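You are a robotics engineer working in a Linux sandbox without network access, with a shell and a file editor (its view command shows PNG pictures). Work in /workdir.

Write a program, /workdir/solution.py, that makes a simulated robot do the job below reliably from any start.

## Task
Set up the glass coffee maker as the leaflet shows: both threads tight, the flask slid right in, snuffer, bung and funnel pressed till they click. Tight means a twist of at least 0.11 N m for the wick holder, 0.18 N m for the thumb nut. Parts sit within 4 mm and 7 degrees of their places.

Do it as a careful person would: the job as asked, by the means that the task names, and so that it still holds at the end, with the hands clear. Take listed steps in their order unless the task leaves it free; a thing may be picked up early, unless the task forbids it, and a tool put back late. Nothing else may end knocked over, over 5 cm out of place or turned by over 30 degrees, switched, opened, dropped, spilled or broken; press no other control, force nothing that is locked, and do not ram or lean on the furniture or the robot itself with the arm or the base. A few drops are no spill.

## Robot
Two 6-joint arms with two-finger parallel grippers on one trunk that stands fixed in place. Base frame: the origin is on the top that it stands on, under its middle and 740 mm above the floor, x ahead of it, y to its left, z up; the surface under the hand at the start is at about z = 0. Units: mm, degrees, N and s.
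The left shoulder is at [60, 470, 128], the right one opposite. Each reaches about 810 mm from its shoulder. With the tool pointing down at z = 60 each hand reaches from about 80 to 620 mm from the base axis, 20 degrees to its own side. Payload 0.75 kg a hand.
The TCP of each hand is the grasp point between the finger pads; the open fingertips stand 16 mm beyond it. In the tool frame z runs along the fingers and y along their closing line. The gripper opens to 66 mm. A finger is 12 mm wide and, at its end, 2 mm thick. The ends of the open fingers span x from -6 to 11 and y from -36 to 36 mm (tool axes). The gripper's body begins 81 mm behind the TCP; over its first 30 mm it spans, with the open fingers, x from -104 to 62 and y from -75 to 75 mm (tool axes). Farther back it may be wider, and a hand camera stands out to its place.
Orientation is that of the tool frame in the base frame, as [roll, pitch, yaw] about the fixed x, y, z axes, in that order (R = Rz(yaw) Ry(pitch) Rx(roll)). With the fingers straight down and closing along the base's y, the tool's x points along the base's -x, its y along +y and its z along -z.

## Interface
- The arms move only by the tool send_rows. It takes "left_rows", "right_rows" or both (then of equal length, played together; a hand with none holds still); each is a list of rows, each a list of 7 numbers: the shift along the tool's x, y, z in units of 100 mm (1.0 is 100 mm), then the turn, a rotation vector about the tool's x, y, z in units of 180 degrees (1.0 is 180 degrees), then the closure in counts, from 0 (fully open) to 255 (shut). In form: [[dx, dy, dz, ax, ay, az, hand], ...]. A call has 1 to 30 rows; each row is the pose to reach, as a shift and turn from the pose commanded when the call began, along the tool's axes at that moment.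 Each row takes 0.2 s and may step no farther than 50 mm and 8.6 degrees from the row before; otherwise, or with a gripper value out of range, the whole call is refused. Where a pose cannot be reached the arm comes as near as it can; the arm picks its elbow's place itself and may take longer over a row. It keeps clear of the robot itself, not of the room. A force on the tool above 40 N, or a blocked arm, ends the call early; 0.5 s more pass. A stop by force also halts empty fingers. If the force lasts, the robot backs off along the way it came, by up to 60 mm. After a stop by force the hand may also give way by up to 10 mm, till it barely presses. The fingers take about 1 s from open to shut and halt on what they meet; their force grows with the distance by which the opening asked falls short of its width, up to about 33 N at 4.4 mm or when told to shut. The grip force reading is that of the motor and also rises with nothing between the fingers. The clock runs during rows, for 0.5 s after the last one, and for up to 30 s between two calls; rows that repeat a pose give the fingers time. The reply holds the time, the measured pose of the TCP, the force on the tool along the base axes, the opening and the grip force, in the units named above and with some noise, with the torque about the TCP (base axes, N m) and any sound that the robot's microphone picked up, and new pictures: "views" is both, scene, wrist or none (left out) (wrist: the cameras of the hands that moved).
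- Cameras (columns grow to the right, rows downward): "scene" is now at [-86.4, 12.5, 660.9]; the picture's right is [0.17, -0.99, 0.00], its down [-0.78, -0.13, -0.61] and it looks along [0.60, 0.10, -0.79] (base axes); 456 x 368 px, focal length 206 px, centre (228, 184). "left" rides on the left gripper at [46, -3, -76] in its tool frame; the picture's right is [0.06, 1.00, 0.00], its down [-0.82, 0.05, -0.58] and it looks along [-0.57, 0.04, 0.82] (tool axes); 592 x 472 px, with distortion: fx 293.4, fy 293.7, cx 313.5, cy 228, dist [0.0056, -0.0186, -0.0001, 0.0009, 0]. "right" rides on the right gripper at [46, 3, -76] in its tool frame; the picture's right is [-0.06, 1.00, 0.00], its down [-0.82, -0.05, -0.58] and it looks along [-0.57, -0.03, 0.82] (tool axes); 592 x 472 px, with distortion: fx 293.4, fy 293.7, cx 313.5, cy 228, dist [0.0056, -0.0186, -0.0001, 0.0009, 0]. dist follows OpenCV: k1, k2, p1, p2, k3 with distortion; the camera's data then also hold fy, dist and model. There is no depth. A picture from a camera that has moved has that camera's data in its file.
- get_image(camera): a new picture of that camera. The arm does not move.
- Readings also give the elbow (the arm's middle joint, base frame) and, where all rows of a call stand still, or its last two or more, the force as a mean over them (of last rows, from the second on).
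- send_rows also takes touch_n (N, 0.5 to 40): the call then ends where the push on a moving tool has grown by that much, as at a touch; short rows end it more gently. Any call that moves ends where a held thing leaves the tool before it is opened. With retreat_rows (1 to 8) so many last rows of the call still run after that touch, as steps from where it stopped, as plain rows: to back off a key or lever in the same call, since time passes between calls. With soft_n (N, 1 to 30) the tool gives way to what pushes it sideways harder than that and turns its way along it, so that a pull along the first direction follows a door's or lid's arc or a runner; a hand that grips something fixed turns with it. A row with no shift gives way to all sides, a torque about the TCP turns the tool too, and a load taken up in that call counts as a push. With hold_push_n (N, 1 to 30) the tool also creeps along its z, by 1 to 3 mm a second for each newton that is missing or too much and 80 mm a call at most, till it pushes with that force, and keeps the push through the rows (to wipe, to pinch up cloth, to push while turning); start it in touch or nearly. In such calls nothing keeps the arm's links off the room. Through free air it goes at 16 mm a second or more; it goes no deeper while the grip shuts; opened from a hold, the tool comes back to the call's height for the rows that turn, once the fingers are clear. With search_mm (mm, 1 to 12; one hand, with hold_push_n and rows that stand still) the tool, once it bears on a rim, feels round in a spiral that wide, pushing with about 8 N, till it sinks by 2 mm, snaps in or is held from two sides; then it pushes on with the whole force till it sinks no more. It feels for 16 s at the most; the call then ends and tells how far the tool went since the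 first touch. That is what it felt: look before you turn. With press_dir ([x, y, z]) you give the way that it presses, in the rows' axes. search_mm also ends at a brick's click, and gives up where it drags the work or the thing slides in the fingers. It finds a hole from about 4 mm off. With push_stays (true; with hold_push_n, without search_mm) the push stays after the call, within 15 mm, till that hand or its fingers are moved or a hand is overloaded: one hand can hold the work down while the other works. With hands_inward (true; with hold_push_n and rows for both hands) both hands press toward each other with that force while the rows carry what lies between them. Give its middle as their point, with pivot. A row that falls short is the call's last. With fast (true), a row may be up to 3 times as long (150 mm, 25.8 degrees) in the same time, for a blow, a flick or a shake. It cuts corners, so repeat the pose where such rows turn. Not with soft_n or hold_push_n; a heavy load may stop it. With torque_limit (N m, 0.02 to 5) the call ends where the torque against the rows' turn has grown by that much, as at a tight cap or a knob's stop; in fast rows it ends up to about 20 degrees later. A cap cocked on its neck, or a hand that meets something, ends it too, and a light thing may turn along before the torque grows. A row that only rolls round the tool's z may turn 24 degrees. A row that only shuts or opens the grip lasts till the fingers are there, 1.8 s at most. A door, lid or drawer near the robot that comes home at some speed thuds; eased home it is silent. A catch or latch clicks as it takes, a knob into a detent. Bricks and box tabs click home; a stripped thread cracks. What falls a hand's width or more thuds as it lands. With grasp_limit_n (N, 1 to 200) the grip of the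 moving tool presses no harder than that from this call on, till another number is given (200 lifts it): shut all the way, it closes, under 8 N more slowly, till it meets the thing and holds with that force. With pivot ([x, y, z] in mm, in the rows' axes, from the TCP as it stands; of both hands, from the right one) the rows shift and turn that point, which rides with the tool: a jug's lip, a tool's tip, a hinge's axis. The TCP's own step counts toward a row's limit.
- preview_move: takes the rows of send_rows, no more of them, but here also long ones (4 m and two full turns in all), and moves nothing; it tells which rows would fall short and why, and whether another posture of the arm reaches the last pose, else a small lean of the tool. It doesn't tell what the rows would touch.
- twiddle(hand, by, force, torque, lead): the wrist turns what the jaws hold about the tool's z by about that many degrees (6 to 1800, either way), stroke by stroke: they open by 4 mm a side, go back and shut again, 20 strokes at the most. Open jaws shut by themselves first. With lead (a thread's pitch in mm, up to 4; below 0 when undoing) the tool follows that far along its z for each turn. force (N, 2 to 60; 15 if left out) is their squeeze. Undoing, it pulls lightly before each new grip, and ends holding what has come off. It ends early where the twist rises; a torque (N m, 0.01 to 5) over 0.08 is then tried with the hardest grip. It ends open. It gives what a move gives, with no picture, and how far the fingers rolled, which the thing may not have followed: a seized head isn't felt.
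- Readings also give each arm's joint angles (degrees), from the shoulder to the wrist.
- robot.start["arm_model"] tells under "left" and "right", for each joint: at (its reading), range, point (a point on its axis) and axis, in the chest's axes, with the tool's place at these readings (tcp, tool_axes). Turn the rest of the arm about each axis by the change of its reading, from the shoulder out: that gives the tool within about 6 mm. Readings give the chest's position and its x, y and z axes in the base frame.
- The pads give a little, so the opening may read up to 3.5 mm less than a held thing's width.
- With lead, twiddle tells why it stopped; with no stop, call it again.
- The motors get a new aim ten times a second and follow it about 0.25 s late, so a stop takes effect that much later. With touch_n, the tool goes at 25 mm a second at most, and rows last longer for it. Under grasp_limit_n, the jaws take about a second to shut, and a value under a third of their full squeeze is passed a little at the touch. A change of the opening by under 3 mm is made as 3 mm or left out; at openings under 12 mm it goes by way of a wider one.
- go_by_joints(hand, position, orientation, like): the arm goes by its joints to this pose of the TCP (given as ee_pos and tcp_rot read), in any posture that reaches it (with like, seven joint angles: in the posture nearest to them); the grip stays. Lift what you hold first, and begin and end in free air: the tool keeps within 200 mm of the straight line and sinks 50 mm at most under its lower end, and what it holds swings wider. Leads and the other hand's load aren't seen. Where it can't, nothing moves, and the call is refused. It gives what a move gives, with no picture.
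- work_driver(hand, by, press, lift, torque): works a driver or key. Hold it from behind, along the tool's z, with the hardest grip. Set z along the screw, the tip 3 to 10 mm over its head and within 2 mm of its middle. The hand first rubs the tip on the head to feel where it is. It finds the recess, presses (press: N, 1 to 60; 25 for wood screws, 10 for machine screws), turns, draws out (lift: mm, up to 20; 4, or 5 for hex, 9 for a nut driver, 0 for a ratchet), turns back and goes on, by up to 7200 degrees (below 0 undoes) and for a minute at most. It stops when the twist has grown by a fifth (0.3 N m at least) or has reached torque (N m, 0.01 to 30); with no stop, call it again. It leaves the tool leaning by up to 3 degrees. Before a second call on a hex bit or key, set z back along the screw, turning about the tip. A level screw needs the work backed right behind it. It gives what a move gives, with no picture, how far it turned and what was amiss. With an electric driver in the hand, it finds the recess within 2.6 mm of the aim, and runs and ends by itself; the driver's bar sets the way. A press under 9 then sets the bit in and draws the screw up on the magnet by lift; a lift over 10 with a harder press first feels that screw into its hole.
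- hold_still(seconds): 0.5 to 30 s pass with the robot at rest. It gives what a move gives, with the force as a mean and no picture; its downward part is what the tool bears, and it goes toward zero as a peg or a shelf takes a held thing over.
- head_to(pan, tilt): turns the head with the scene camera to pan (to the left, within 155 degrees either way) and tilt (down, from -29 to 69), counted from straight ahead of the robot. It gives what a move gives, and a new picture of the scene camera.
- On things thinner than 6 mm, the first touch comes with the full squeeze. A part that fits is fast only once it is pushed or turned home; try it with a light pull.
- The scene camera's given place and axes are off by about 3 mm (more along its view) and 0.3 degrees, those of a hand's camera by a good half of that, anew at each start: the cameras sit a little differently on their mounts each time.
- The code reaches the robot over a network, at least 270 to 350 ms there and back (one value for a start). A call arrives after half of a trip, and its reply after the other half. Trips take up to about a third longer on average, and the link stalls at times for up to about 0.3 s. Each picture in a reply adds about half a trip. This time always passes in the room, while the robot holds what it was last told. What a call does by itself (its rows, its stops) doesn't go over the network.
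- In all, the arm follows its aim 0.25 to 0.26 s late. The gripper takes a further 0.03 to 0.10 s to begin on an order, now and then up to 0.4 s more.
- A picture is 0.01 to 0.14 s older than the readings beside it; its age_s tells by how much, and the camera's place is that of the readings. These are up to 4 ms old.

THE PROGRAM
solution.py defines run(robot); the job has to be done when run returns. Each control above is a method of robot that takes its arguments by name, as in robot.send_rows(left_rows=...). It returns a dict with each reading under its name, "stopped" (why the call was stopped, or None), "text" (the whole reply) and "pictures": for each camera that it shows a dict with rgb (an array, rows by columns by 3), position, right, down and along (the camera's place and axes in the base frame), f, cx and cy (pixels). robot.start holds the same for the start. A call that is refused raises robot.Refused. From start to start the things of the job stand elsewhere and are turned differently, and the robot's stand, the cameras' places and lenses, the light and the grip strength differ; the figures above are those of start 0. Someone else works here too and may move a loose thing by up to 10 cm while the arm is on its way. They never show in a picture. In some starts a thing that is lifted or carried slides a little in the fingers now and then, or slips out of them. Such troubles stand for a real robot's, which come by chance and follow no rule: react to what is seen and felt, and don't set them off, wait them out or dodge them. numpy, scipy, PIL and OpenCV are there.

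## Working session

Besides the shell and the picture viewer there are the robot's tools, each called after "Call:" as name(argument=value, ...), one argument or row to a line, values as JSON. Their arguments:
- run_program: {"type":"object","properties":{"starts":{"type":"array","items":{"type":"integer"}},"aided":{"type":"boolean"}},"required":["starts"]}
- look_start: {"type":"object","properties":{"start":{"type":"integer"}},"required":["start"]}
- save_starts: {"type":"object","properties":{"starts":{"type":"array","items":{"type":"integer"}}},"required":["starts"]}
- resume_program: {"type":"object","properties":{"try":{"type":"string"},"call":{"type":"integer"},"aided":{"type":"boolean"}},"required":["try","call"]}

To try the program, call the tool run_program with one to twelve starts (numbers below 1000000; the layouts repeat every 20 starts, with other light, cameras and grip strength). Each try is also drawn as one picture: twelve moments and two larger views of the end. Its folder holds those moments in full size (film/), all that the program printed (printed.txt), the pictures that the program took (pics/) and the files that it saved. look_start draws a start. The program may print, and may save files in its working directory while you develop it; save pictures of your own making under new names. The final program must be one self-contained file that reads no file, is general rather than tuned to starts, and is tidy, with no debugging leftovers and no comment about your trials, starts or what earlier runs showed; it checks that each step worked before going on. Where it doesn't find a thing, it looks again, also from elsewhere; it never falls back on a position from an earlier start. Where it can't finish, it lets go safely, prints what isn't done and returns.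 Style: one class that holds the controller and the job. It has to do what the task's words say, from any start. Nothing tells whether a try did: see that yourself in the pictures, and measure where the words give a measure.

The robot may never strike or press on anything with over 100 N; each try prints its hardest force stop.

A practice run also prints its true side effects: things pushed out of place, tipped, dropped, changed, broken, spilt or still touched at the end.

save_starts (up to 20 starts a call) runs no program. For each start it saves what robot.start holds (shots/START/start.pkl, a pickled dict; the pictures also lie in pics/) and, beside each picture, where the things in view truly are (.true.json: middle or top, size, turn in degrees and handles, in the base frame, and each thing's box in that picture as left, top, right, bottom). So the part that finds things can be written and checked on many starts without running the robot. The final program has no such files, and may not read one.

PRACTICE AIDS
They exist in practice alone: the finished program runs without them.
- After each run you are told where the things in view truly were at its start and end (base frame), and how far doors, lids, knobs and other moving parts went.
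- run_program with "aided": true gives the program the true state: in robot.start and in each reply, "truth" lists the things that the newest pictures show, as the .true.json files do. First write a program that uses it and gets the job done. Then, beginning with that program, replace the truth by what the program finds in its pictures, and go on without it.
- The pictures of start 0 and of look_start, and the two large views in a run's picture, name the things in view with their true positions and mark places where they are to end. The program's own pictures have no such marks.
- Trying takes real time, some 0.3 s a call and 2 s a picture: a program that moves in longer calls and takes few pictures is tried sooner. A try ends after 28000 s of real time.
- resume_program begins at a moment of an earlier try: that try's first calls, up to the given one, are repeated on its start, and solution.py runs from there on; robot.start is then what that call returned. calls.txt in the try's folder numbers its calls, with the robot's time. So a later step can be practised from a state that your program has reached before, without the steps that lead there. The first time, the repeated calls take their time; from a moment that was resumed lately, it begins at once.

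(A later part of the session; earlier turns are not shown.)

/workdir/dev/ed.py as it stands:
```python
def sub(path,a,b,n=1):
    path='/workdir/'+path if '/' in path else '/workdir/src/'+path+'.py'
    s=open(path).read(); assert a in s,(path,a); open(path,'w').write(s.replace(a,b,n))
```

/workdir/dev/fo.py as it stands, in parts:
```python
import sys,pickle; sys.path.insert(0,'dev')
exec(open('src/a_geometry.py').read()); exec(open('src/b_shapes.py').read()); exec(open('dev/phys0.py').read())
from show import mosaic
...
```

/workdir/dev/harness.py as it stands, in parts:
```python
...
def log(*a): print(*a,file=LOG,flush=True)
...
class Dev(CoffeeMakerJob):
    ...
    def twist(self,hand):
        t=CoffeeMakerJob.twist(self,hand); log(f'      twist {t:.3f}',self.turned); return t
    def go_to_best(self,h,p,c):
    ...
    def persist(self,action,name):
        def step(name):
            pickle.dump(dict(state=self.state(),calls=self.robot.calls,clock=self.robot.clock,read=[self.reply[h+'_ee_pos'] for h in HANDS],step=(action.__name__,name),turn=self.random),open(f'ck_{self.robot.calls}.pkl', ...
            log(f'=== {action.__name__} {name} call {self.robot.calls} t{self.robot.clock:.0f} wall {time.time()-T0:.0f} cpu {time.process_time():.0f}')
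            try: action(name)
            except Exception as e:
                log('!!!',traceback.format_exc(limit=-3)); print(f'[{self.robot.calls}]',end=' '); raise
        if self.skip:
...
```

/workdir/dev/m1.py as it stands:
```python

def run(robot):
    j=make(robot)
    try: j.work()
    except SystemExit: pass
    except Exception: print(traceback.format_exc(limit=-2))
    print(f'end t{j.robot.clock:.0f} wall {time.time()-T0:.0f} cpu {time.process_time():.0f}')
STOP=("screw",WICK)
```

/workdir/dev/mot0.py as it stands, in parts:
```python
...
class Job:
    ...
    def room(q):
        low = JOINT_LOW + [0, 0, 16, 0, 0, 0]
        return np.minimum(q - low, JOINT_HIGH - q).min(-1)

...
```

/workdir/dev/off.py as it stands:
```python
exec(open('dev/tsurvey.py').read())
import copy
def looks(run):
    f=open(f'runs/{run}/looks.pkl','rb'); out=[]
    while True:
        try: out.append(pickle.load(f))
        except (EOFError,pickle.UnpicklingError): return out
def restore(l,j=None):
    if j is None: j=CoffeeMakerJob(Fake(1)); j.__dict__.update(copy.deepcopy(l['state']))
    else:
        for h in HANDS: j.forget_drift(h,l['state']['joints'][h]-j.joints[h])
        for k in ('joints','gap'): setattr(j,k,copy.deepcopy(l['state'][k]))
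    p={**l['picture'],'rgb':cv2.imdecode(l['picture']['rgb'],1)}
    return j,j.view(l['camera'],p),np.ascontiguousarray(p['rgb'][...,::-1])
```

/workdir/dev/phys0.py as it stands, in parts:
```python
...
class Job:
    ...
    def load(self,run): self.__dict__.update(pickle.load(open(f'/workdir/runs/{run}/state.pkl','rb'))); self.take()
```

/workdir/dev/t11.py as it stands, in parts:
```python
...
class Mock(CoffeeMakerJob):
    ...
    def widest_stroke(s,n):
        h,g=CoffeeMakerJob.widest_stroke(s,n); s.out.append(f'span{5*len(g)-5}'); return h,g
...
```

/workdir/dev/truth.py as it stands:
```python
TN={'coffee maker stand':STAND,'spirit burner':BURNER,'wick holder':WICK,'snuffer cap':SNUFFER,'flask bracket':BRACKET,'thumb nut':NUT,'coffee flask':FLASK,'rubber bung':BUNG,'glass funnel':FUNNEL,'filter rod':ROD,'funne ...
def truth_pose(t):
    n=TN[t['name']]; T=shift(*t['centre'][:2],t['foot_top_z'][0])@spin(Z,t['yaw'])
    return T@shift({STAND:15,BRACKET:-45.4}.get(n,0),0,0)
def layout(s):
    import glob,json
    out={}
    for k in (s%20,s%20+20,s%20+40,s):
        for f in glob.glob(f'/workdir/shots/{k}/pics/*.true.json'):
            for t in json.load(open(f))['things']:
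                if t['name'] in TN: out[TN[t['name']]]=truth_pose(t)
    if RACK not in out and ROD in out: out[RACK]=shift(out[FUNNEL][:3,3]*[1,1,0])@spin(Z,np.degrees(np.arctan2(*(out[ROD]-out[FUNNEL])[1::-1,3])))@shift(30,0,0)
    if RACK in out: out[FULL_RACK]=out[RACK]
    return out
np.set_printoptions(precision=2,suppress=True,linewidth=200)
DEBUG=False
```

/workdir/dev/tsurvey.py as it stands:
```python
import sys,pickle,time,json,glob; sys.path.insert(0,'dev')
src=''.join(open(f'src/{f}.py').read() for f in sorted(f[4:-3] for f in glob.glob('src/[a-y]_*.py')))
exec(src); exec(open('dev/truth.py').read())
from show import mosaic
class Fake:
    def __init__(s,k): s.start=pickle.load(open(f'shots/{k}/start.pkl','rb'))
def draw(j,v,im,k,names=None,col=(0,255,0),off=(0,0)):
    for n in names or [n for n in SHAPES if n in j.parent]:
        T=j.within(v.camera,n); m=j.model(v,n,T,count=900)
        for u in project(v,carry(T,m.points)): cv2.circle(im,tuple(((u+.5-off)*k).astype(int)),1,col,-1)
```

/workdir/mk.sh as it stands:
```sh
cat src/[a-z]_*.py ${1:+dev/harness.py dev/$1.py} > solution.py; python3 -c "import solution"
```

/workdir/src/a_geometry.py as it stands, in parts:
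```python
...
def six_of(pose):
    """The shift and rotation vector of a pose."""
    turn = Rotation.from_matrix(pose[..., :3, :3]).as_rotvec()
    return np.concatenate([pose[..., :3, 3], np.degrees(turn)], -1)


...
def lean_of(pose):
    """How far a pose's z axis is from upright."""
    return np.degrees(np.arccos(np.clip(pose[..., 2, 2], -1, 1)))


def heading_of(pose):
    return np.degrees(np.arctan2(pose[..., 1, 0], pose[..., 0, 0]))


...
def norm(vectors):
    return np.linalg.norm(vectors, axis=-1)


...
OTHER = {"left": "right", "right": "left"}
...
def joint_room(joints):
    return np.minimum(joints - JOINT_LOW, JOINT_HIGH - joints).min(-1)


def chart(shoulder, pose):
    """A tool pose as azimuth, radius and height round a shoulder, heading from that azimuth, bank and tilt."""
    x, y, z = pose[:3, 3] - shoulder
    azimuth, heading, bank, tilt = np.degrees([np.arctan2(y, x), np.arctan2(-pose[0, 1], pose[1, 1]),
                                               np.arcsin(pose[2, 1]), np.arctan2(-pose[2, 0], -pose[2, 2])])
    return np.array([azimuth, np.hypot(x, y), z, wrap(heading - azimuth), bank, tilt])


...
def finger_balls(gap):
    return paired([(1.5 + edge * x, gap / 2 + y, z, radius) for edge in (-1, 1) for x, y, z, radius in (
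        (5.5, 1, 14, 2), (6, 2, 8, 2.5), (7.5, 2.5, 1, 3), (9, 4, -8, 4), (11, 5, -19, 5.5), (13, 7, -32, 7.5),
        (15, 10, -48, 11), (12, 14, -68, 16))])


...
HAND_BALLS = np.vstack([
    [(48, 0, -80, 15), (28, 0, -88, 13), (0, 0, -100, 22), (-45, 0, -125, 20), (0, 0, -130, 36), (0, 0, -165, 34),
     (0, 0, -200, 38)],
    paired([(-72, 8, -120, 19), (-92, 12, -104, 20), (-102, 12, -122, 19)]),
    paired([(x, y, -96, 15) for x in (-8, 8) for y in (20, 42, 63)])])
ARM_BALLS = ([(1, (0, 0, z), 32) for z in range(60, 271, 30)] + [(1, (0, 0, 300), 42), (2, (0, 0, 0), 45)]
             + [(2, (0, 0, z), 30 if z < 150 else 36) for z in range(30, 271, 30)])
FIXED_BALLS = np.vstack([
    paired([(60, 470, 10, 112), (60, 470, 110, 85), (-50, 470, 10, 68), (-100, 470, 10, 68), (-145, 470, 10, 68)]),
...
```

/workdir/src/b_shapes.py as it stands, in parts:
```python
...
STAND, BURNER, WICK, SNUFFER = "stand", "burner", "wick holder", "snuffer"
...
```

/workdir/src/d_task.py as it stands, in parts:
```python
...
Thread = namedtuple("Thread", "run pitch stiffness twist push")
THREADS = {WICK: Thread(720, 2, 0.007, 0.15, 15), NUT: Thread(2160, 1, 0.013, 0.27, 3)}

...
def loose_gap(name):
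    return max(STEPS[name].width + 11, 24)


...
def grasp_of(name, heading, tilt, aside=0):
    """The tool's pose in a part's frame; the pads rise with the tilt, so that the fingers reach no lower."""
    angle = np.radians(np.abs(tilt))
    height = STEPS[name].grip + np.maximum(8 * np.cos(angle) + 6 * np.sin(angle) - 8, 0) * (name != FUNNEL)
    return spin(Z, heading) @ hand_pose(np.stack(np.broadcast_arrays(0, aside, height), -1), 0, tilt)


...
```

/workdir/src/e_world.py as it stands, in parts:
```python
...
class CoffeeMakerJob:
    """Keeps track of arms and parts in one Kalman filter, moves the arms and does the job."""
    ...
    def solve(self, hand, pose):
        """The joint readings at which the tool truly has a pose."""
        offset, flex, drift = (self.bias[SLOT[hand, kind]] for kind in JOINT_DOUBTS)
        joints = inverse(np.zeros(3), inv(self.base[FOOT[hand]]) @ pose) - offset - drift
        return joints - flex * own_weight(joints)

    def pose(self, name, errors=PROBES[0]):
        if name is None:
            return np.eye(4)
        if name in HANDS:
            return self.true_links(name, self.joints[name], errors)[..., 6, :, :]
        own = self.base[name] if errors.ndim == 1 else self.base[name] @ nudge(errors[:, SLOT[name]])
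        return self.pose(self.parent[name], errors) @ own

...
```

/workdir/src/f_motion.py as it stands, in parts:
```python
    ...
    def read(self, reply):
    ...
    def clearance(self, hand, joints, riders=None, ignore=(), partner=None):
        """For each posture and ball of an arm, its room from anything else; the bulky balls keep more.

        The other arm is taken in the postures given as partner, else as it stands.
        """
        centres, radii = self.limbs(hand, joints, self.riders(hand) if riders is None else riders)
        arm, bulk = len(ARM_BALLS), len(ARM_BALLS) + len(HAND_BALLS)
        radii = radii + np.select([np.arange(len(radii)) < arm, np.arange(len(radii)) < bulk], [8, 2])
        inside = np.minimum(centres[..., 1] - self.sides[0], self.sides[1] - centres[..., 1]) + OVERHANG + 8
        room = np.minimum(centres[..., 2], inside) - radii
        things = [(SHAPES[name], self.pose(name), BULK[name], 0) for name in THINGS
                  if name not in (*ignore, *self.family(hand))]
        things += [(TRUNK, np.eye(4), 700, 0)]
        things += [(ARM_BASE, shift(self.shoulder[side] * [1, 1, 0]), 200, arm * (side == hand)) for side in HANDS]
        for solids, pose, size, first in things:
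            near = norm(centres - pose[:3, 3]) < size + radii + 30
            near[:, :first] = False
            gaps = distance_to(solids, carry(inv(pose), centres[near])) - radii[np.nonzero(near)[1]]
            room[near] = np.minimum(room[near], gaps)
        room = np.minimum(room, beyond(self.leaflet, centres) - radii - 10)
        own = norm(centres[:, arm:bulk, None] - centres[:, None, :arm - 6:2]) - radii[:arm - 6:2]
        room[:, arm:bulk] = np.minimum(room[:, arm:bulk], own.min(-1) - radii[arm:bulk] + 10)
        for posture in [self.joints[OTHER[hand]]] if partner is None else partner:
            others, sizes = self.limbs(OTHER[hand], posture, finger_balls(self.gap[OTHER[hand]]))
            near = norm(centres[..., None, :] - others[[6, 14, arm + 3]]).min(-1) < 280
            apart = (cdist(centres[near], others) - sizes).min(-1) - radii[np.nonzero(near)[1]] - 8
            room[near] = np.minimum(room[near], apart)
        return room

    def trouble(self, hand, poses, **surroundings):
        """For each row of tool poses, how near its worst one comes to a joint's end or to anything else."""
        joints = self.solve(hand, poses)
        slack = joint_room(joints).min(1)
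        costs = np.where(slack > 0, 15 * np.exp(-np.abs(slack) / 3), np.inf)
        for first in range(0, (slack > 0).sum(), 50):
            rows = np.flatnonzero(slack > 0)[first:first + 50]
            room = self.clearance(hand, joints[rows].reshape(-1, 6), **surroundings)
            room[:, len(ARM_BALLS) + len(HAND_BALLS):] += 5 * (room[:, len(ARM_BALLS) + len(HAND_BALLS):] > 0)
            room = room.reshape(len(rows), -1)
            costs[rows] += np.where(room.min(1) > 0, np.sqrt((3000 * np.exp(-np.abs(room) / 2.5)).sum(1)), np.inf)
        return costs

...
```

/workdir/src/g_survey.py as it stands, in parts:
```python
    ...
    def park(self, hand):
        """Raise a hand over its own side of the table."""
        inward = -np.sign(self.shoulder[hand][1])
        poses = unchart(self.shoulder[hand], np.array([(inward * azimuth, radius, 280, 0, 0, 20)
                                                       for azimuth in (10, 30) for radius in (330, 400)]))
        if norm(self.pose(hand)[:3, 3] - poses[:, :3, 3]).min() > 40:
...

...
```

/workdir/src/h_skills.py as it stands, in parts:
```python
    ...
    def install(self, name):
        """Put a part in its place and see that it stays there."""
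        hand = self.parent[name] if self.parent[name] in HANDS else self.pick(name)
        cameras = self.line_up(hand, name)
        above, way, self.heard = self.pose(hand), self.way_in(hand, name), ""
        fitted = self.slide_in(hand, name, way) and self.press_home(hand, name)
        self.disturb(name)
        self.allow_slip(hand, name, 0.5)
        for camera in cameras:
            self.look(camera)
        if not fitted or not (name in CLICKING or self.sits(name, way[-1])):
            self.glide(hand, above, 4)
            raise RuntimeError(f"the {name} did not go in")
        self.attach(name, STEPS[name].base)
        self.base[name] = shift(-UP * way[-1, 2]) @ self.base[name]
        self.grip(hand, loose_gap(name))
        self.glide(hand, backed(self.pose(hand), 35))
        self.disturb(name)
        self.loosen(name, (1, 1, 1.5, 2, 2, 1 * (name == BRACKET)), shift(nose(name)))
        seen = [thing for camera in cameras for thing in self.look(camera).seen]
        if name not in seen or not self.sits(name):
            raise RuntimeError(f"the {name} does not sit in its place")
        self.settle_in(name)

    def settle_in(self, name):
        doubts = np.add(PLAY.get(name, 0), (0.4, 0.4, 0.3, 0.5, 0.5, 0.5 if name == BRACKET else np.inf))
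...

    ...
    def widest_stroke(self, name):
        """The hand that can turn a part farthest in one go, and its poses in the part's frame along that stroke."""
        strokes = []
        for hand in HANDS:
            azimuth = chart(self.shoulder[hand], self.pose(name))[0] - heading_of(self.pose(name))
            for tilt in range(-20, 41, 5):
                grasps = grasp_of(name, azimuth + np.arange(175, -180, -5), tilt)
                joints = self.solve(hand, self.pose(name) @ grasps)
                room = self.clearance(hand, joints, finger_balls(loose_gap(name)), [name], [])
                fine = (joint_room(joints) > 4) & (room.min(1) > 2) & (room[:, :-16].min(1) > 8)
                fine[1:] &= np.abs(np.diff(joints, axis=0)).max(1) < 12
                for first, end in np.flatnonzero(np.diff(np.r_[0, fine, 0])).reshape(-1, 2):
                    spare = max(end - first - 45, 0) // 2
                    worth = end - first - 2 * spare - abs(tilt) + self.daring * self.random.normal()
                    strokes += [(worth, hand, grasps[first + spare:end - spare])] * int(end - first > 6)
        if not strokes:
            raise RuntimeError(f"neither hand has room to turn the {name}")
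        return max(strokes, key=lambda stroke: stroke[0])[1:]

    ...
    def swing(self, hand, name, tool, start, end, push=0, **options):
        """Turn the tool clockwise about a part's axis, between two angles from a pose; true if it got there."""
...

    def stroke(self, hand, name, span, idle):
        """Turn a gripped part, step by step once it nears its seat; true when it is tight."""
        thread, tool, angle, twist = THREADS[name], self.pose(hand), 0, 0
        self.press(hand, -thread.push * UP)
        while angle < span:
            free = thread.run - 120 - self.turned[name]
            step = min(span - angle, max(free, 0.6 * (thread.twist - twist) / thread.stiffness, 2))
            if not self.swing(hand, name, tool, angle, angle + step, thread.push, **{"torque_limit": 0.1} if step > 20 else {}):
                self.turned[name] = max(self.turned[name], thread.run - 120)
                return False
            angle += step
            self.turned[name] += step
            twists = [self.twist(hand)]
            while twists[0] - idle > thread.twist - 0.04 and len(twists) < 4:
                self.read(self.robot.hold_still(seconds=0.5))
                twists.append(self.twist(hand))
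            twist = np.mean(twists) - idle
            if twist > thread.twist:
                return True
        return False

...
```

```bash
cd /workdir && ls runs; for r in runs/02[456]*; do echo == $r; tail -32 $r/solution.py | cut -c1-220; cut -c1-160 $r/printed.txt | tail -45; done
```

```text
002_start1
003_start17
004_start1
005_start1
006_start1
007_start1
008_start1
009_start1
010_start1
011_start1
012_start1
013_start1
014_start1
015_start1
016_start1
017_start1
018_start1
019_start1
020_start1
021_start1
022_start1
023_start1
024_start1
025_start1
026_start1
027_start1
028_start1
029_start1
030_start1
031_start1
032_start1
033_start1
036_start1
036_start17
036_start20
036_start9
037_start1
037_start17
037_start20
037_start9
038_start1
038_start17
038_start9
== runs/024_start1
            if near.any():
                gaps = distance_to(solids, carry(inv(pose), centres[near])) - radii[np.nonzero(near)[1]]
                room[near] = np.minimum(room[near], gaps)
        for normal, offset in self.walls:
            room = np.minimum(room, offset - centres[..., :2] @ normal - radii)
        own = norm(centres[:, arm:, None] - centres[:, None, :arm - 6:2]) - radii[:arm - 6:2]
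        room[:, arm:] = np.minimum(room[:, arm:], own.min(-1) - radii[arm:])
        if partner:
            others, sizes = self.body(OTHER[hand], self.joints[OTHER[hand]][None])
            apart = (cdist(centres.reshape(-1, 3), others[0]) - sizes).min(-1)
            room = np.minimum(room, apart.reshape(room.shape) - radii - 10)
        return room.min(1)

def run(robot):
    j=Job(robot); h='right'; j.load('023_start1'); j.resync(h); j.closure[h]=255
    try:
        j.grip(h,int(255*(1-42/66)),views='both'); j.resync(h); j.attach(NUT,None); j.take()
        S=j.pose(STAND); p=(S@[46,0,11.7,1])[:3]; j.closure['left']=255; j.gap['left']=0
        T=j.best('left',p+[0,0,14],35,[(0,0),(20,0),(50,0)],0,[STAND]); 
        T=shift(p-(T@[0,0,16,1])[:3])@T
        assert j.travel('left',shift(0,0,40)@T,views='both'); j.glide('left',shift(0,0,8)@T); j.settle('left',shift(0,0,5)@T,-UP,np.array([0,0,16.]))
        j.lower('left',shift(0,0,-3)@T); j.push('left',[0,0,-15],np.array([0,0,16.]),views='both'); j.say('left','press',STAND); j.dev('left')
        for k in range(2):
            c=np.r_[np.array(j.truth[NUT]['centre'][:2])+[-2.7,.9],j.truth[NUT]['centre'][2]+3.5]
            j.roll(h,-100-j.joints[h][5],step=7); j.resync(h); G=hand_pose(c,j.joints[h][0]+100,0)
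            j.settle(h,G,-UP,within=.7); j.grip(h,255,views='wrist'); j.say(h,'shut',NUT,STAND); j.push(h,[0,0,-3],n=2)
            for i in range(14 if k==0 else 5):
                j.roll(h,8,step=3,views='wrist'); r=j.reply
                print('  %.0f d5 %.2f'%(j.joints[h][5],j.order[h][5]-j.joints[h][5]),r['right_torque'][2],r['right_force'],'z%.1f'%(j.pose(h)@PAD)[2,3],r['right_finger_gap'],[j.truth[n]['yaw'] for n in(NUT,BRACKET,STAND)
            j.push(h,[0,0,0],n=2); j.grip(h,int(255*(1-42/66))); j.resync(h)
        j.glide(h,shift(0,0,60)@j.pose(h),views='both'); j.push('left',[0,0,0]); j.glide('left',shift(0,0,40)@T,views='both'); j.say(h,'end',NUT,STAND,BRACKET)
    finally: j.save()
  best -150.0 20.5 [-54.  32.  90. -36.  69. 111.]
press t853.2 [238.8  46.2  23.3] F [-1.78, -1.91, 25.58] M [-0.06, 0.2, 0.08] g 0.0 25.1 stand[229.0, -18.0, 104.0] y84.0 t0
    dev [ 0.44  2.46  1.34  2.51 -0.61  0.12] q [-53.58  31.55  89.9  -34.24  68.47 111.92]
shut t862.1 [220.8 -73.7 212.5] F [1.46, 4.45, 0.83] M [-0.07, -0.04, 0.0] g 26.8 32.2 thumb nut[223.0, -75.0, 208.0] y-169.0 t0 stand[230.0, -18.0, 104.0] y84.
  -91 d5 0.55 0.14 [1.5, 5.0, 1.9] z212.5 26.8 [-176.0, 83.0, 84.0]
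  -82 d5 0.46 0.17 [2.1, 5.9, 1.8] z212.5 26.8 [176.0, 83.0, 84.0]
  -75 d5 0.79 0.26 [2.2, 5.6, 2.2] z212.5 26.8 [168.0, 83.0, 84.0]
  -67 d5 1.01 0.35 [2.0, 3.7, -0.7] z212.5 26.6 [161.0, 83.0, 84.0]
  -59 d5 1.12 0.37 [1.3, 3.9, -0.3] z212.5 26.4 [160.0, 83.0, 84.0]
  -51 d5 1.36 0.49 [1.7, 4.0, 0.8] z212.4 26.4 [156.0, 83.0, 84.0]
  -43 d5 1.07 0.45 [1.9, 2.0, -0.1] z212.5 26.4 [153.0, 83.0, 84.0]
  -35 d5 0.80 0.36 [0.9, 2.0, 0.5] z212.3 26.4 [152.0, 83.0, 84.0]
  -27 d5 1.03 0.41 [-0.2, 1.2, -0.5] z212.3 26.4 [152.0, 83.0, 84.0]
  -19 d5 1.09 0.49 [-1.3, 0.8, 1.8] z212.3 26.4 [152.0, 83.0, 84.0]
  -10 d5 0.38 0.14 [-0.9, -1.5, 1.1] z212.4 26.2 [149.0, 83.0, 83.0]
  -3 d5 0.72 0.15 [-0.9, -1.7, 1.4] z212.5 26.0 [144.0, 83.0, 83.0]
  5 d5 0.90 0.14 [-2.5, -3.3, 0.3] z212.4 26.0 [137.0, 83.0, 83.0]
  13 d5 0.60 0.19 [-2.0, -1.2, 0.3] z212.3 26.0 [129.0, 83.0, 84.0]
shut t902.8 [220.9 -73.8 211. ] F [2.11, 6.24, 0.93] M [0.01, 0.06, 0.08] g 26.6 32.3 thumb nut[223.0, -75.0, 207.0] y129.0 t0 stand[230.0, -18.0, 104.0] y83.0 
  -91 d5 0.81 0.24 [1.5, 5.4, 2.4] z210.9 26.6 [122.0, 83.0, 83.0]
  -83 d5 0.72 0.22 [1.3, 4.7, 0.1] z210.9 26.6 [114.0, 83.0, 83.0]
  -75 d5 0.74 0.23 [1.4, 3.8, 2.5] z210.9 26.6 [106.0, 83.0, 83.0]
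  -67 d5 0.64 0.2 [0.2, 3.2, -0.1] z210.8 26.6 [98.0, 83.0, 83.0]
  -59 d5 0.66 0.25 [1.4, 3.9, -0.5] z210.8 26.4 [90.0, 82.0, 83.0]
end t924.6 [221.5 -74.2 270.8] F [-1.4, -3.7, -2.4] M [0.02, -0.04, -0.09] g 42.4 0.0 thumb nut[223.0, -75.0, 207.0] y90.0 t0 stand[230.0, -18.0, 104.0] y83.0 t
== runs/025_start1
        things = [(SHAPES[name], self.pose(name), 0) for name in self.parent
                  if name in SHAPES and name != held and name not in ignore]
        things += [(TRUNK, np.eye(4), 0)]
        things += [(ARM_BASE, shift(self.shoulder[side] * [1, 1, 0]), arm * (side == hand)) for side in HANDS]
        for solids, pose, first in things:
            reach = max(np.abs(body.outline).max() + norm(body.frame[:2, 3]) for body in solids) + 110
            near = norm(centres[..., :2] - pose[:2, 3]) < reach
            near[:, :first] = False
            if near.any():
                gaps = distance_to(solids, carry(inv(pose), centres[near])) - radii[np.nonzero(near)[1]]
                room[near] = np.minimum(room[near], gaps)
        for normal, offset in self.walls:
            room = np.minimum(room, offset - centres[..., :2] @ normal - radii)
        own = norm(centres[:, arm:, None] - centres[:, None, :arm - 6:2]) - radii[:arm - 6:2]
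        room[:, arm:] = np.minimum(room[:, arm:], own.min(-1) - radii[arm:])
        if partner:
            others, sizes = self.body(OTHER[hand], self.joints[OTHER[hand]][None])
            apart = (cdist(centres.reshape(-1, 3), others[0]) - sizes).min(-1)
            room = np.minimum(room, apart.reshape(room.shape) - radii - 10)
        return room.min(1)

def run(robot):
    j=Job(robot); h='right'; j.load('024_start1'); j.resync(h); j.resync('left'); j.closure['left']=255
    def rep(tag):
        r=j.reply; print(tag,'  %.0f d5 %.2f'%(j.joints[h][5],j.order[h][5]-j.joints[h][5]),r['right_torque'][2],r['right_force'],r['right_finger_gap'],r['right_finger_force'],[j.truth[n]['yaw'] for n in(NUT,STAND)],*[l 
    try:
        for lim in (12,16,20,24,200):
            j.grip(h,255,grasp_limit_n=lim); rep('shut %d'%lim)
            for i in range(3):
                j.roll(h,16,step=2,views='wrist' if i==2 else 'none'); rep('')
        j.roll(h,30,step=2,views='wrist'); rep('')
    finally: j.save()
shut 12   -98 d5 0.21 0.03 [2.2, 5.7, 0.0] 27.2 9.8 [-169.0, 84.0]
   -82 d5 0.37 0.08 [1.3, 4.2, 0.4] 27.2 9.6 [176.0, 84.0]
   -67 d5 0.59 0.21 [1.1, 5.8, 1.7] 27.0 9.4 [172.0, 84.0]
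   -50 d5 0.54 0.11 [0.9, 1.9, 0.0] 27.2 10.1 [169.0, 84.0]
shut 16   -50 d5 0.51 0.07 [0.6, 2.6, 0.4] 26.8 15.6 [169.0, 84.0]
   -35 d5 1.10 0.28 [0.5, 2.2, 0.9] 26.8 15.2 [165.0, 84.0]
   -19 d5 0.87 0.21 [2.2, 1.9, -0.4] 26.8 15.0 [165.0, 84.0]
   -2 d5 0.41 0.15 [-1.6, 0.3, 0.8] 27.0 15.9 [164.0, 84.0]
shut 20   -2 d5 0.41 0.09 [1.5, 2.2, 0.5] 26.8 19.1 [164.0, 84.0]
   13 d5 0.73 0.28 [0.3, 0.5, 0.1] 26.8 18.6 [163.0, 84.0]
   29 d5 0.86 0.17 [-1.1, 1.2, 1.0] 26.4 17.7 [157.0, 84.0]
   45 d5 0.69 0.13 [-1.5, -0.4, 2.5] 25.8 19.5 [149.0, 84.0]
shut 24   45 d5 0.67 0.12 [-1.5, -0.8, 2.1] 25.8 18.5 [149.0, 84.0]
   62 d5 0.55 0.15 [-2.2, -0.1, 0.5] 24.4 21.7 [145.0, 84.0]
   77 d5 0.74 0.22 [-3.6, 2.8, -0.5] 22.4 23.9 [142.0, 84.0]
   91 d5 0.00 -0.03 [-0.7, -3.0, -1.7] 0.0 0.0 [142.0, 85.0] stopped in row 8 (right hand): the held thing left the tool; the commanded pose is now the measured
shut 200   91 d5 -0.01 0.0 [-0.7, -2.0, -1.5] 0.0 0.0 [142.0, 85.0]
   106 d5 0.68 0.04 [-1.0, -1.6, -1.5] 0.0 0.2 [142.0, 85.0]
   122 d5 0.92 0.07 [0.5, 2.2, 1.1] 0.0 0.1 [142.0, 85.0]
   138 d5 0.66 0.07 [0.2, 1.3, 0.9] 0.0 0.2 [142.0, 85.0]
   169 d5 0.61 0.06 [1.1, 1.7, 1.2] 0.0 0.1 [142.0, 85.0]
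== runs/026_start1
        centres, radii = self.body(hand, joints, gap, load)
        arm = len(ARM_BALLS)
        room = centres[..., 2] - radii
        things = [(SHAPES[name], self.pose(name), 0) for name in self.parent
                  if name in SHAPES and name != held and name not in ignore]
        things += [(TRUNK, np.eye(4), 0)]
        things += [(ARM_BASE, shift(self.shoulder[side] * [1, 1, 0]), arm * (side == hand)) for side in HANDS]
        for solids, pose, first in things:
            reach = max(np.abs(body.outline).max() + norm(body.frame[:2, 3]) for body in solids) + 110
            near = norm(centres[..., :2] - pose[:2, 3]) < reach
            near[:, :first] = False
            if near.any():
                gaps = distance_to(solids, carry(inv(pose), centres[near])) - radii[np.nonzero(near)[1]]
                room[near] = np.minimum(room[near], gaps)
        for normal, offset in self.walls:
            room = np.minimum(room, offset - centres[..., :2] @ normal - radii)
        own = norm(centres[:, arm:, None] - centres[:, None, :arm - 6:2]) - radii[:arm - 6:2]
        room[:, arm:] = np.minimum(room[:, arm:], own.min(-1) - radii[arm:])
        if partner:
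            others, sizes = self.body(OTHER[hand], self.joints[OTHER[hand]][None])
            apart = (cdist(centres.reshape(-1, 3), others[0]) - sizes).min(-1)
            room = np.minimum(room, apart.reshape(room.shape) - radii - 10)
        return room.min(1)

def run(robot):
    j=Job(robot); h='right'; j.load('024_start1'); j.resync(h); j.resync('left'); j.closure['left']=255
    def rep(tag):
        r=j.reply; print(tag,'  %.0f'%(j.joints[h][5]),r['right_torque'][2],r['right_force'],r['right_finger_gap'],r['right_finger_force'],[j.truth[n]['yaw'] for n in(NUT,STAND)],j.truth[NUT]['centre'],*[l for l in j.odd
    try:
        for t in (.1,.15,.2,.25,.3,.4,.6,1.0):
            j.call('twiddle',hand=h,by=60,force=30,torque=t,lead=1.0); txt=[l for l in j.odd() if 'allow' not in l]; j.pic(h); rep('tw %.2f'%t); print(txt)
    finally: j.save()
tw 0.10   -52 -0.03 [-0.2, 0.0, 0.0] 41.6 0.0 [169.0, 84.0] [223.0, -75.0, 207.0]
['fingers rolled: 8.0', 'strokes: 2', 'stopped: the twist at the wrist rose to the torque asked for']
tw 0.15   -23 0.0 [-0.9, -2.7, -1.8] 41.6 0.0 [167.0, 84.0] [223.0, -75.0, 207.0]
['fingers rolled: 0.0', 'strokes: 2', 'stopped: the twist at the wrist rose to the torque asked for']
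tw 0.20   8 -0.04 [-1.4, -3.9, -1.5] 41.6 0.1 [162.0, 84.0] [223.0, -75.0, 207.0]
['fingers rolled: 0.0', 'strokes: 2', 'stopped: the twist at the wrist rose to the torque asked for']
tw 0.25   145 -0.17 [2.0, 4.1, 2.6] 26.4 32.1 [157.0, 84.0] [224.0, -74.0, 207.0]
['fingers rolled: 1.0', 'strokes: 3', 'stopped: the arm has no room for the strokes']
tw 0.30   137 -0.02 [-0.2, -2.9, -0.8] 65.6 0.0 [149.0, 82.0] [222.0, -73.0, 207.0]
['fingers rolled: 4.0', 'strokes: 2', 'stopped: the twist at the wrist rose to the torque asked for']
tw 0.40   157 0.0 [0.2, 1.4, 0.7] 66.0 0.0 [146.0, 81.0] [219.0, -72.0, 207.0]
['fingers rolled: 1.0', 'strokes: 2']
tw 0.60   170 0.02 [0.1, 0.3, 0.3] 66.0 0.1 [152.0, 80.0] [218.0, -71.0, 207.0]
['fingers rolled: 56.0', 'strokes: 3']
tw 1.00   174 0.02 [0.6, 1.6, 1.2] 65.6 0.1 [164.0, 84.0] [224.0, -74.0, 207.0]
['fingers rolled: 3.0', 'strokes: 3']
```

```bash
cd /workdir && cat > dev/ck.py <<'E'
exec(open('dev/off.py').read())
def ck(run,n):
    c=pickle.load(open(f'runs/{run}/ck_{n}.pkl','rb')); j=CoffeeMakerJob(Fake(1)); j.__dict__.update(c['state']); j.random=c['turn']; return j
def flog(run,a,b=None,pat=None):
    on=False
    for l in open(f'runs/{run}/log.txt'):
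        w=l.split()[0] if l.split() else ''
        if w.isdigit() and l[0]!=' ': on=a<=int(w)<=(b or a)
        if on: print(l[:200],end='' if len(l)<200 else '\n')
E
cat > lg <<'E'
#!/bin/sh
# lg RUN A B [regex of lines to drop]
awk -v a=$2 -v b=$3 '/^[0-9]+ /{on=($1>=a&&$1<=b)} on' runs/$1*/log.txt | grep -v -E "^      (${4:-lost})" | sed -E 's/(_run_module_as_main|_run_code|go_to_best|follow)\///g; s/\/drive//; s/ +/ /g' | cut -c1-${W:-150}
E
chmod +x lg; ./lg 038_start1/ 30 50 | grep -v "^ \(bung\|lid\|flask\|snuf\|brack\|thumb\)" | tail -42; python3 - <<'E'
exec(open('dev/ck.py').read())
j=ck('038_start9',536)
for n in (STAND,BURNER,WICK): print(n,j.parent[n],six_of(j.pose(n)),lean_of(j.pose(n)))
print(j.turned,j.daring)
try: print(j.widest_stroke(WICK)[0])
except Exception as e: print(e)
for h in ['right']:
    az=chart(j.shoulder[h],j.pose(WICK))[0]-heading_of(j.pose(WICK)); g=grasp_of(WICK,az+np.arange(175,-180,-25),-10); q=j.solve(h,j.pose(WICK)@g); room=j.clearance(h,q,finger_balls(loose_gap(WICK)),[WICK],[]); print(room.min(1),room.argmin(1),joint_room(q))
E
```

```text
stand None [209.15   5.41   0.27   0.04  -0.01  81.32] 0.04124167416891688
burner stand [209.22   4.43   6.78   0.03   0.09 -91.12] 0.08334535989237014
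wick holder burner [209.3    4.43  33.28  -0.33   0.02 -69.04] 0.3107293847280558
{'wick holder': np.float64(1539.9999999999993), 'thumb nut': 0} 21
neither hand has room to turn the wick holder
[-15.     6.37 -18.   -12.     7.25   7.25   7.25   7.25   7.25   7.25  -3.67 -18.33   1.38  -6.15 -23.33] [22 33 34 37 44 44 44 44 44 44 43 40 39 22 22] [-2.35 26.76 36.82 34.03 30.93 28.08 26.04 25.29 26.03 28.05 30.89 33.99 36.79 23.28 -5.81]awk: fatal: cannot open file `runs/038_start1/*/log.txt' for reading: No such file or directory
```

```bash
cd /workdir && sed -i 's#runs/\$1\*/log.txt#runs/$1/log.txt#' lg && ./lg 038_start1 30 52 "lost|bung|lid|flask|snuf|brack|thumb" | tail -50
```

```text
 burner ok n171 fit0.59 ev20 chi1 d188 mv[ 0.7 -1.3 -1.3 -0.2 -0.3 0. ] err[-2. -2.8 -0.8] tilt 0.4/2
 funnel holderNO n46 fit0.28 ev5 chi1 d276 mv[ 0.1 0.7 -0.1 0. -0.1 -0. ] err[ 2.1 -3. 0.3] tilt 0.2/0 yaw 0.1
 stand ok n285 fit0.56 ev26 chi6 d189 mv[ 0.9 -0.7 0.2 -0.1 0.1 -0.1] err[ 0.6 -1.2 -1.2] tilt 0.2/0 yaw 0.5
 misfit burner [-0.38 -0.1 1.32] lean 0.2 doubt 0.44
40 t104 install/grip r n1 p[141.4 19.1 31.6] F[-1.1 -3.3 0.2] T[ 0.03 -0.02 0.05] g62.8
41 t106 install/glide r n6 p[138.8 21.4 63.8] F[ 0.4 0.5 -1.1] T[ 0.06 -0.01 -0.02] g62.8
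42 LOOK 14 right <module>/install
 stand ok n231 fit0.59 ev22 chi1 d142 mv[-0.1 -0. -0.2 -0.2 0.1 0.1] err[ 0.5 -1.1 -1.2] tilt 0.2/0 yaw 0.6
 burner ok n400 fit0.69 ev37 chi2 d137 mv[-0.2 0.5 -1.5 1.8 -0.3 0. ] err[-0.7 -2.4 0.1] tilt 1.6/0
43 LOOK 15 left <module>/install
 stand ok n365 fit0.60 ev31 chi12 d189 mv[ 0.2 -0.4 -0.4 -0.3 -0.1 -1.1] err[ 0.7 -0.9 -1.3] tilt 0.2/0 yaw -0.2
 burner ok n281 fit0.58 ev34 chi3 d184 mv[-0.8 1.5 -0.3 0.1 0.9 -0.1] err[-0.1 -2.3 -0.5] tilt 1.5/0
 funnel holderNO n47 fit0.29 ev4 chi0 d275 mv[ 0.1 0.6 -0. 0.1 -0. 0.1] err[ 2.9 -3.3 0.3] tilt 0.3/0 yaw 0.1
 misfit burner [-0.04 -0.48 -0.45] lean 1.6 doubt 0.33
=== install wick holder call 43 t106 wall 88 cpu 25
!!! Traceback (most recent call last):
 File "solution.py", line 1239, in park
 self.go_to_best(hand, poses, self.trouble(hand, poses[:, None]) + np.arange(len(poses)))
 ~~~~~~~~~~~~~~~^^^^^^^^^^^^^^^^^^^^^^^^^^^^^^^^^^^^^^^^^^^^^^^^^^^^^^^^^^^^^^^^^^^^^^^^^
 File "solution.py", line 1687, in go_to_best
 t=time.process_time(); b=CoffeeMakerJob.go_to_best(self,h,p,c); log(f" went {h} chart{chart(self.shoulder[h],p[b]).round()} cost {c[b]:.0f} cpu {time
 ~~~~~~~~~~~~~~~~~~~~~~~~~^^^^^^^^^^^^
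 File "solution.py", line 1229, in go_to_best
 raise RuntimeError(f"no clear way for the {hand} arm")
RuntimeError: no clear way for the right arm

=== install wick holder call 43 t106 wall 90 cpu 28
44 t120 drive l n30 p[384.1 406.7 400. ] F[-3.3 0.5 -4.1] T[-0.06 -0.07 -0.11] g66.0
45 t121 drive l n3 p[381.9 416.4 406.4] F[-2.8 0.6 -3.8] T[ 0.01 -0.07 -0.02] g66.0
 went left chart[-10. 330. 280. 0. 0. 20.] cost 0 cpu 0.5
46 t122 install/pick/go_over/grip r n1 p[137.7 23.3 69.3] F[ 1.4 2.6 -0.2] T[-0.04 0.05 -0.07] g54.8
47 t129 drive r n30 p[331.8 20. 105. ] F[-4.2 -5.9 -0.8] T[-0.02 -0.06 -0.06] g54.8
48 t132 drive r n7 p[366.2 4.3 98.4] F[-6.5 -8. -1.1] T[-0.02 -0.05 -0.05] g54.8
 went right chart[ 57. 558. -40. 93. 0. 20.] cost 32 cpu 0.2
49 LOOK 16 right <module>/install/pick
 funnel holderok n400 fit0.56 ev27 chi5 d474 mv[ 2.8 0.3 -3.1 0.1 -0.4 -0.6] err[ 2.9 -3.3 0.2] tilt 0.2/0 yaw -0.0
 filter rod ok n111 fit0.64 ev25 chi2 d472 mv[-0.5 -3.2 -0.6 -0.3 0.1 -0. ] err[ 1.9 -1.7 -0.9] tilt 0.7/0
 funnel ok n186 fit0.43 ev3 chi1 d466 mv[ 0.4 1.8 0. 0.3 0.1 -0. ] err[ 1.3 -1.8 -0.3] tilt 0.3/0
 stand ok n100 fit0.80 ev12 chi8 d316 mv[-0.6 2.2 0.9 0.1 0.2 0. ] err[ 0.2 -1. -1.1] tilt 0.3/0 yaw -0.2
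 wick holder ok n233 fit0.74 ev42 chi5 d164 mv[ 0.2 0.9 1.4 -0.1 -0.5 0. ] err[-0.1 -4.6 -0.3] tilt 0.0/0
 burner ok n86 fit0.72 ev20 chi1 d315 mv[-0.9 -1.7 -0.7 -0. 0.5 -0.1] err[-0.8 -2.4 -0.3] tilt 0.7/0
50 t136 install/pick/glide r n8 p[360. 9.1 45.5] F[1.4 1.5 1.7] T[-0.02 0.07 -0.04] g54.8
51 LOOK 17 right <module>/install/pick
 funnel holderok n383 fit0.53 ev25 chi3 d451 mv[ 0.8 -0.4 -0.1 -0.2 -0.5 0.2] err[ 2.9 -3.1 0.2] tilt 0.2/0 yaw -0.0
 stand ok n124 fit0.86 ev13 chi4 d288 mv[-0.3 0.6 0.7 0.1 -0.1 0.1] err[-0.1 -1. -1.2] tilt 0.3/0 yaw -0.2
 wick holder ok n339 fit0.68 ev39 chi1 d117 mv[ 0.3 0.1 0.6 -0.2 -0.3 0. ] err[-0.1 -4.6 -0.4] tilt 0.0/0
 filter rod ok n97 fit0.59 ev22 chi5 d457 mv[ 1.1 0.9 -1.2 -0.7 -0.1 -0.1] err[ 2.1 -0.9 -1.2] tilt 0.6/0
 burner ok n83 fit0.69 ev17 chi1 d286 mv[-0.3 0.1 0.2 0.6 0.3 -0.1] err[-0.9 -2.3 -0.3] tilt 0.7/0
 funnel ok n130 fit0.50 ev8 chi1 d445 mv[ 0.8 -0.8 -0. -0.2 -0.2 -0. ] err[ 1.5 -1.5 -0.3] tilt 0.2/0
52 t140 install/pick/glide r n3 p[358.9 9.5 32.7] F[1.4 1.1 1.6] T[-0.05 0.01 -0.03] g54.8
```

```bash
cd /workdir && python3 - <<'E'
import sys; sys.path.insert(0,'dev')
from ed import sub
sub('a_geometry','FIXED_BALLS = np.vstack([','ARM_END, HAND_END = len(ARM_BALLS), len(ARM_BALLS) + len(HAND_BALLS)\nFIXED_BALLS = np.vstack([')
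sub('f_motion','''        arm, bulk = len(ARM_BALLS), len(ARM_BALLS) + len(HAND_BALLS)
        radii = radii + np.select([np.arange(len(radii)) < arm, np.arange(len(radii)) < bulk], [8, 2])
''','''        radii[:ARM_END] += 8
        radii[ARM_END:HAND_END] += 2
''')
sub('f_motion','200, arm * (side == hand))','200, ARM_END * (side == hand)) ')
sub('f_motion','''        own = norm(centres[:, arm:bulk, None] - centres[:, None, :arm - 6:2]) - radii[:arm - 6:2]
        room[:, arm:bulk] = np.minimum(room[:, arm:bulk], own.min(-1) - radii[arm:bulk] + 10)
''','''        body, upper = slice(ARM_END, HAND_END), slice(0, ARM_END - 6, 2)
        own = norm(centres[:, body, None] - centres[:, None, upper]) - radii[upper]
        room[:, body] = np.minimum(room[:, body], own.min(-1) - radii[body] + 10)
''')
sub('f_motion','arm + 3]','ARM_END + 3]')
sub('f_motion','room[:, len(ARM_BALLS) + len(HAND_BALLS):] += 5 * (room[:, len(ARM_BALLS) + len(HAND_BALLS):] > 0)','room[:, HAND_END:] += 5 * (room[:, HAND_END:] > 0)')
sub('f_motion','hand))  for','hand)) for')
sub('h_skills','room[:, :-16].min(1) > 8','room[:, :HAND_END].min(1) > 8')
sub('h_skills','''            if not self.swing(hand, name, tool, angle, angle + step, thread.push, **{"torque_limit": 0.1} if step > 20 else {}):
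                self.turned[name] = max(self.turned[name], thread.run - 120)
                return False
            angle += step
            self.turned[name] += step
            twists = [self.twist(hand)]
            while twists[0] - idle > thread.twist - 0.04 and len(twists) < 4:
                self.read(self.robot.hold_still(seconds=0.5))
                twists.append(self.twist(hand))
            twist = np.mean(twists) - idle
            if twist > thread.twist:
                return True
''','''            guard = {"torque_limit": 0.1} if step > 20 else {}
            if not self.swing(hand, name, tool, angle, angle + step, thread.push, **guard):
                self.turned[name] = max(self.turned[name], thread.run - 120)
                return False
            angle += step
            self.turned[name] += step
            expected = twist + thread.stiffness * step * (twist > 0.08 and not guard)
            felt = self.twist(hand) - idle
            twist = (expected + felt) / 2
            if min(twist, felt + 0.03) > thread.twist:
                return True
''')
sub('h_skills','thread.stiffness, 2))','thread.stiffness, 3))')
sub('h_skills','''            raise RuntimeError(f"the {name} does not sit in its place")
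        self.settle_in(name)
''','''            raise RuntimeError(f"the {name} does not sit in its place")
        self.settle_in(name)
        self.park(OTHER[hand])
''')
sub('d_task','Thread(720, 2, 0.007, 0.15, 15)','Thread(720, 2, 0.007, 0.16, 19)')
sub('dev/harness.py',"log(f'      twist {t:.3f}',self.turned)","log(f'      twist {t:.3f}',*[round(v) for v in self.turned.values()])")
sub('dev/harness.py',"traceback.format_exc(limit=-3))","e,[f.name for f in traceback.extract_tb(e.__traceback__)])")
sub('dev/m1.py','STOP=("screw",WICK)','')
sub('dev/m1.py',"except Exception: print(traceback.format_exc(limit=-2))","except RuntimeError as e: print(e)\n    except Exception: print(traceback.format_exc(limit=-2))")
E
sh mk.sh m1; rm -f log.txt looks.pkl
```

```text
(no output)
```

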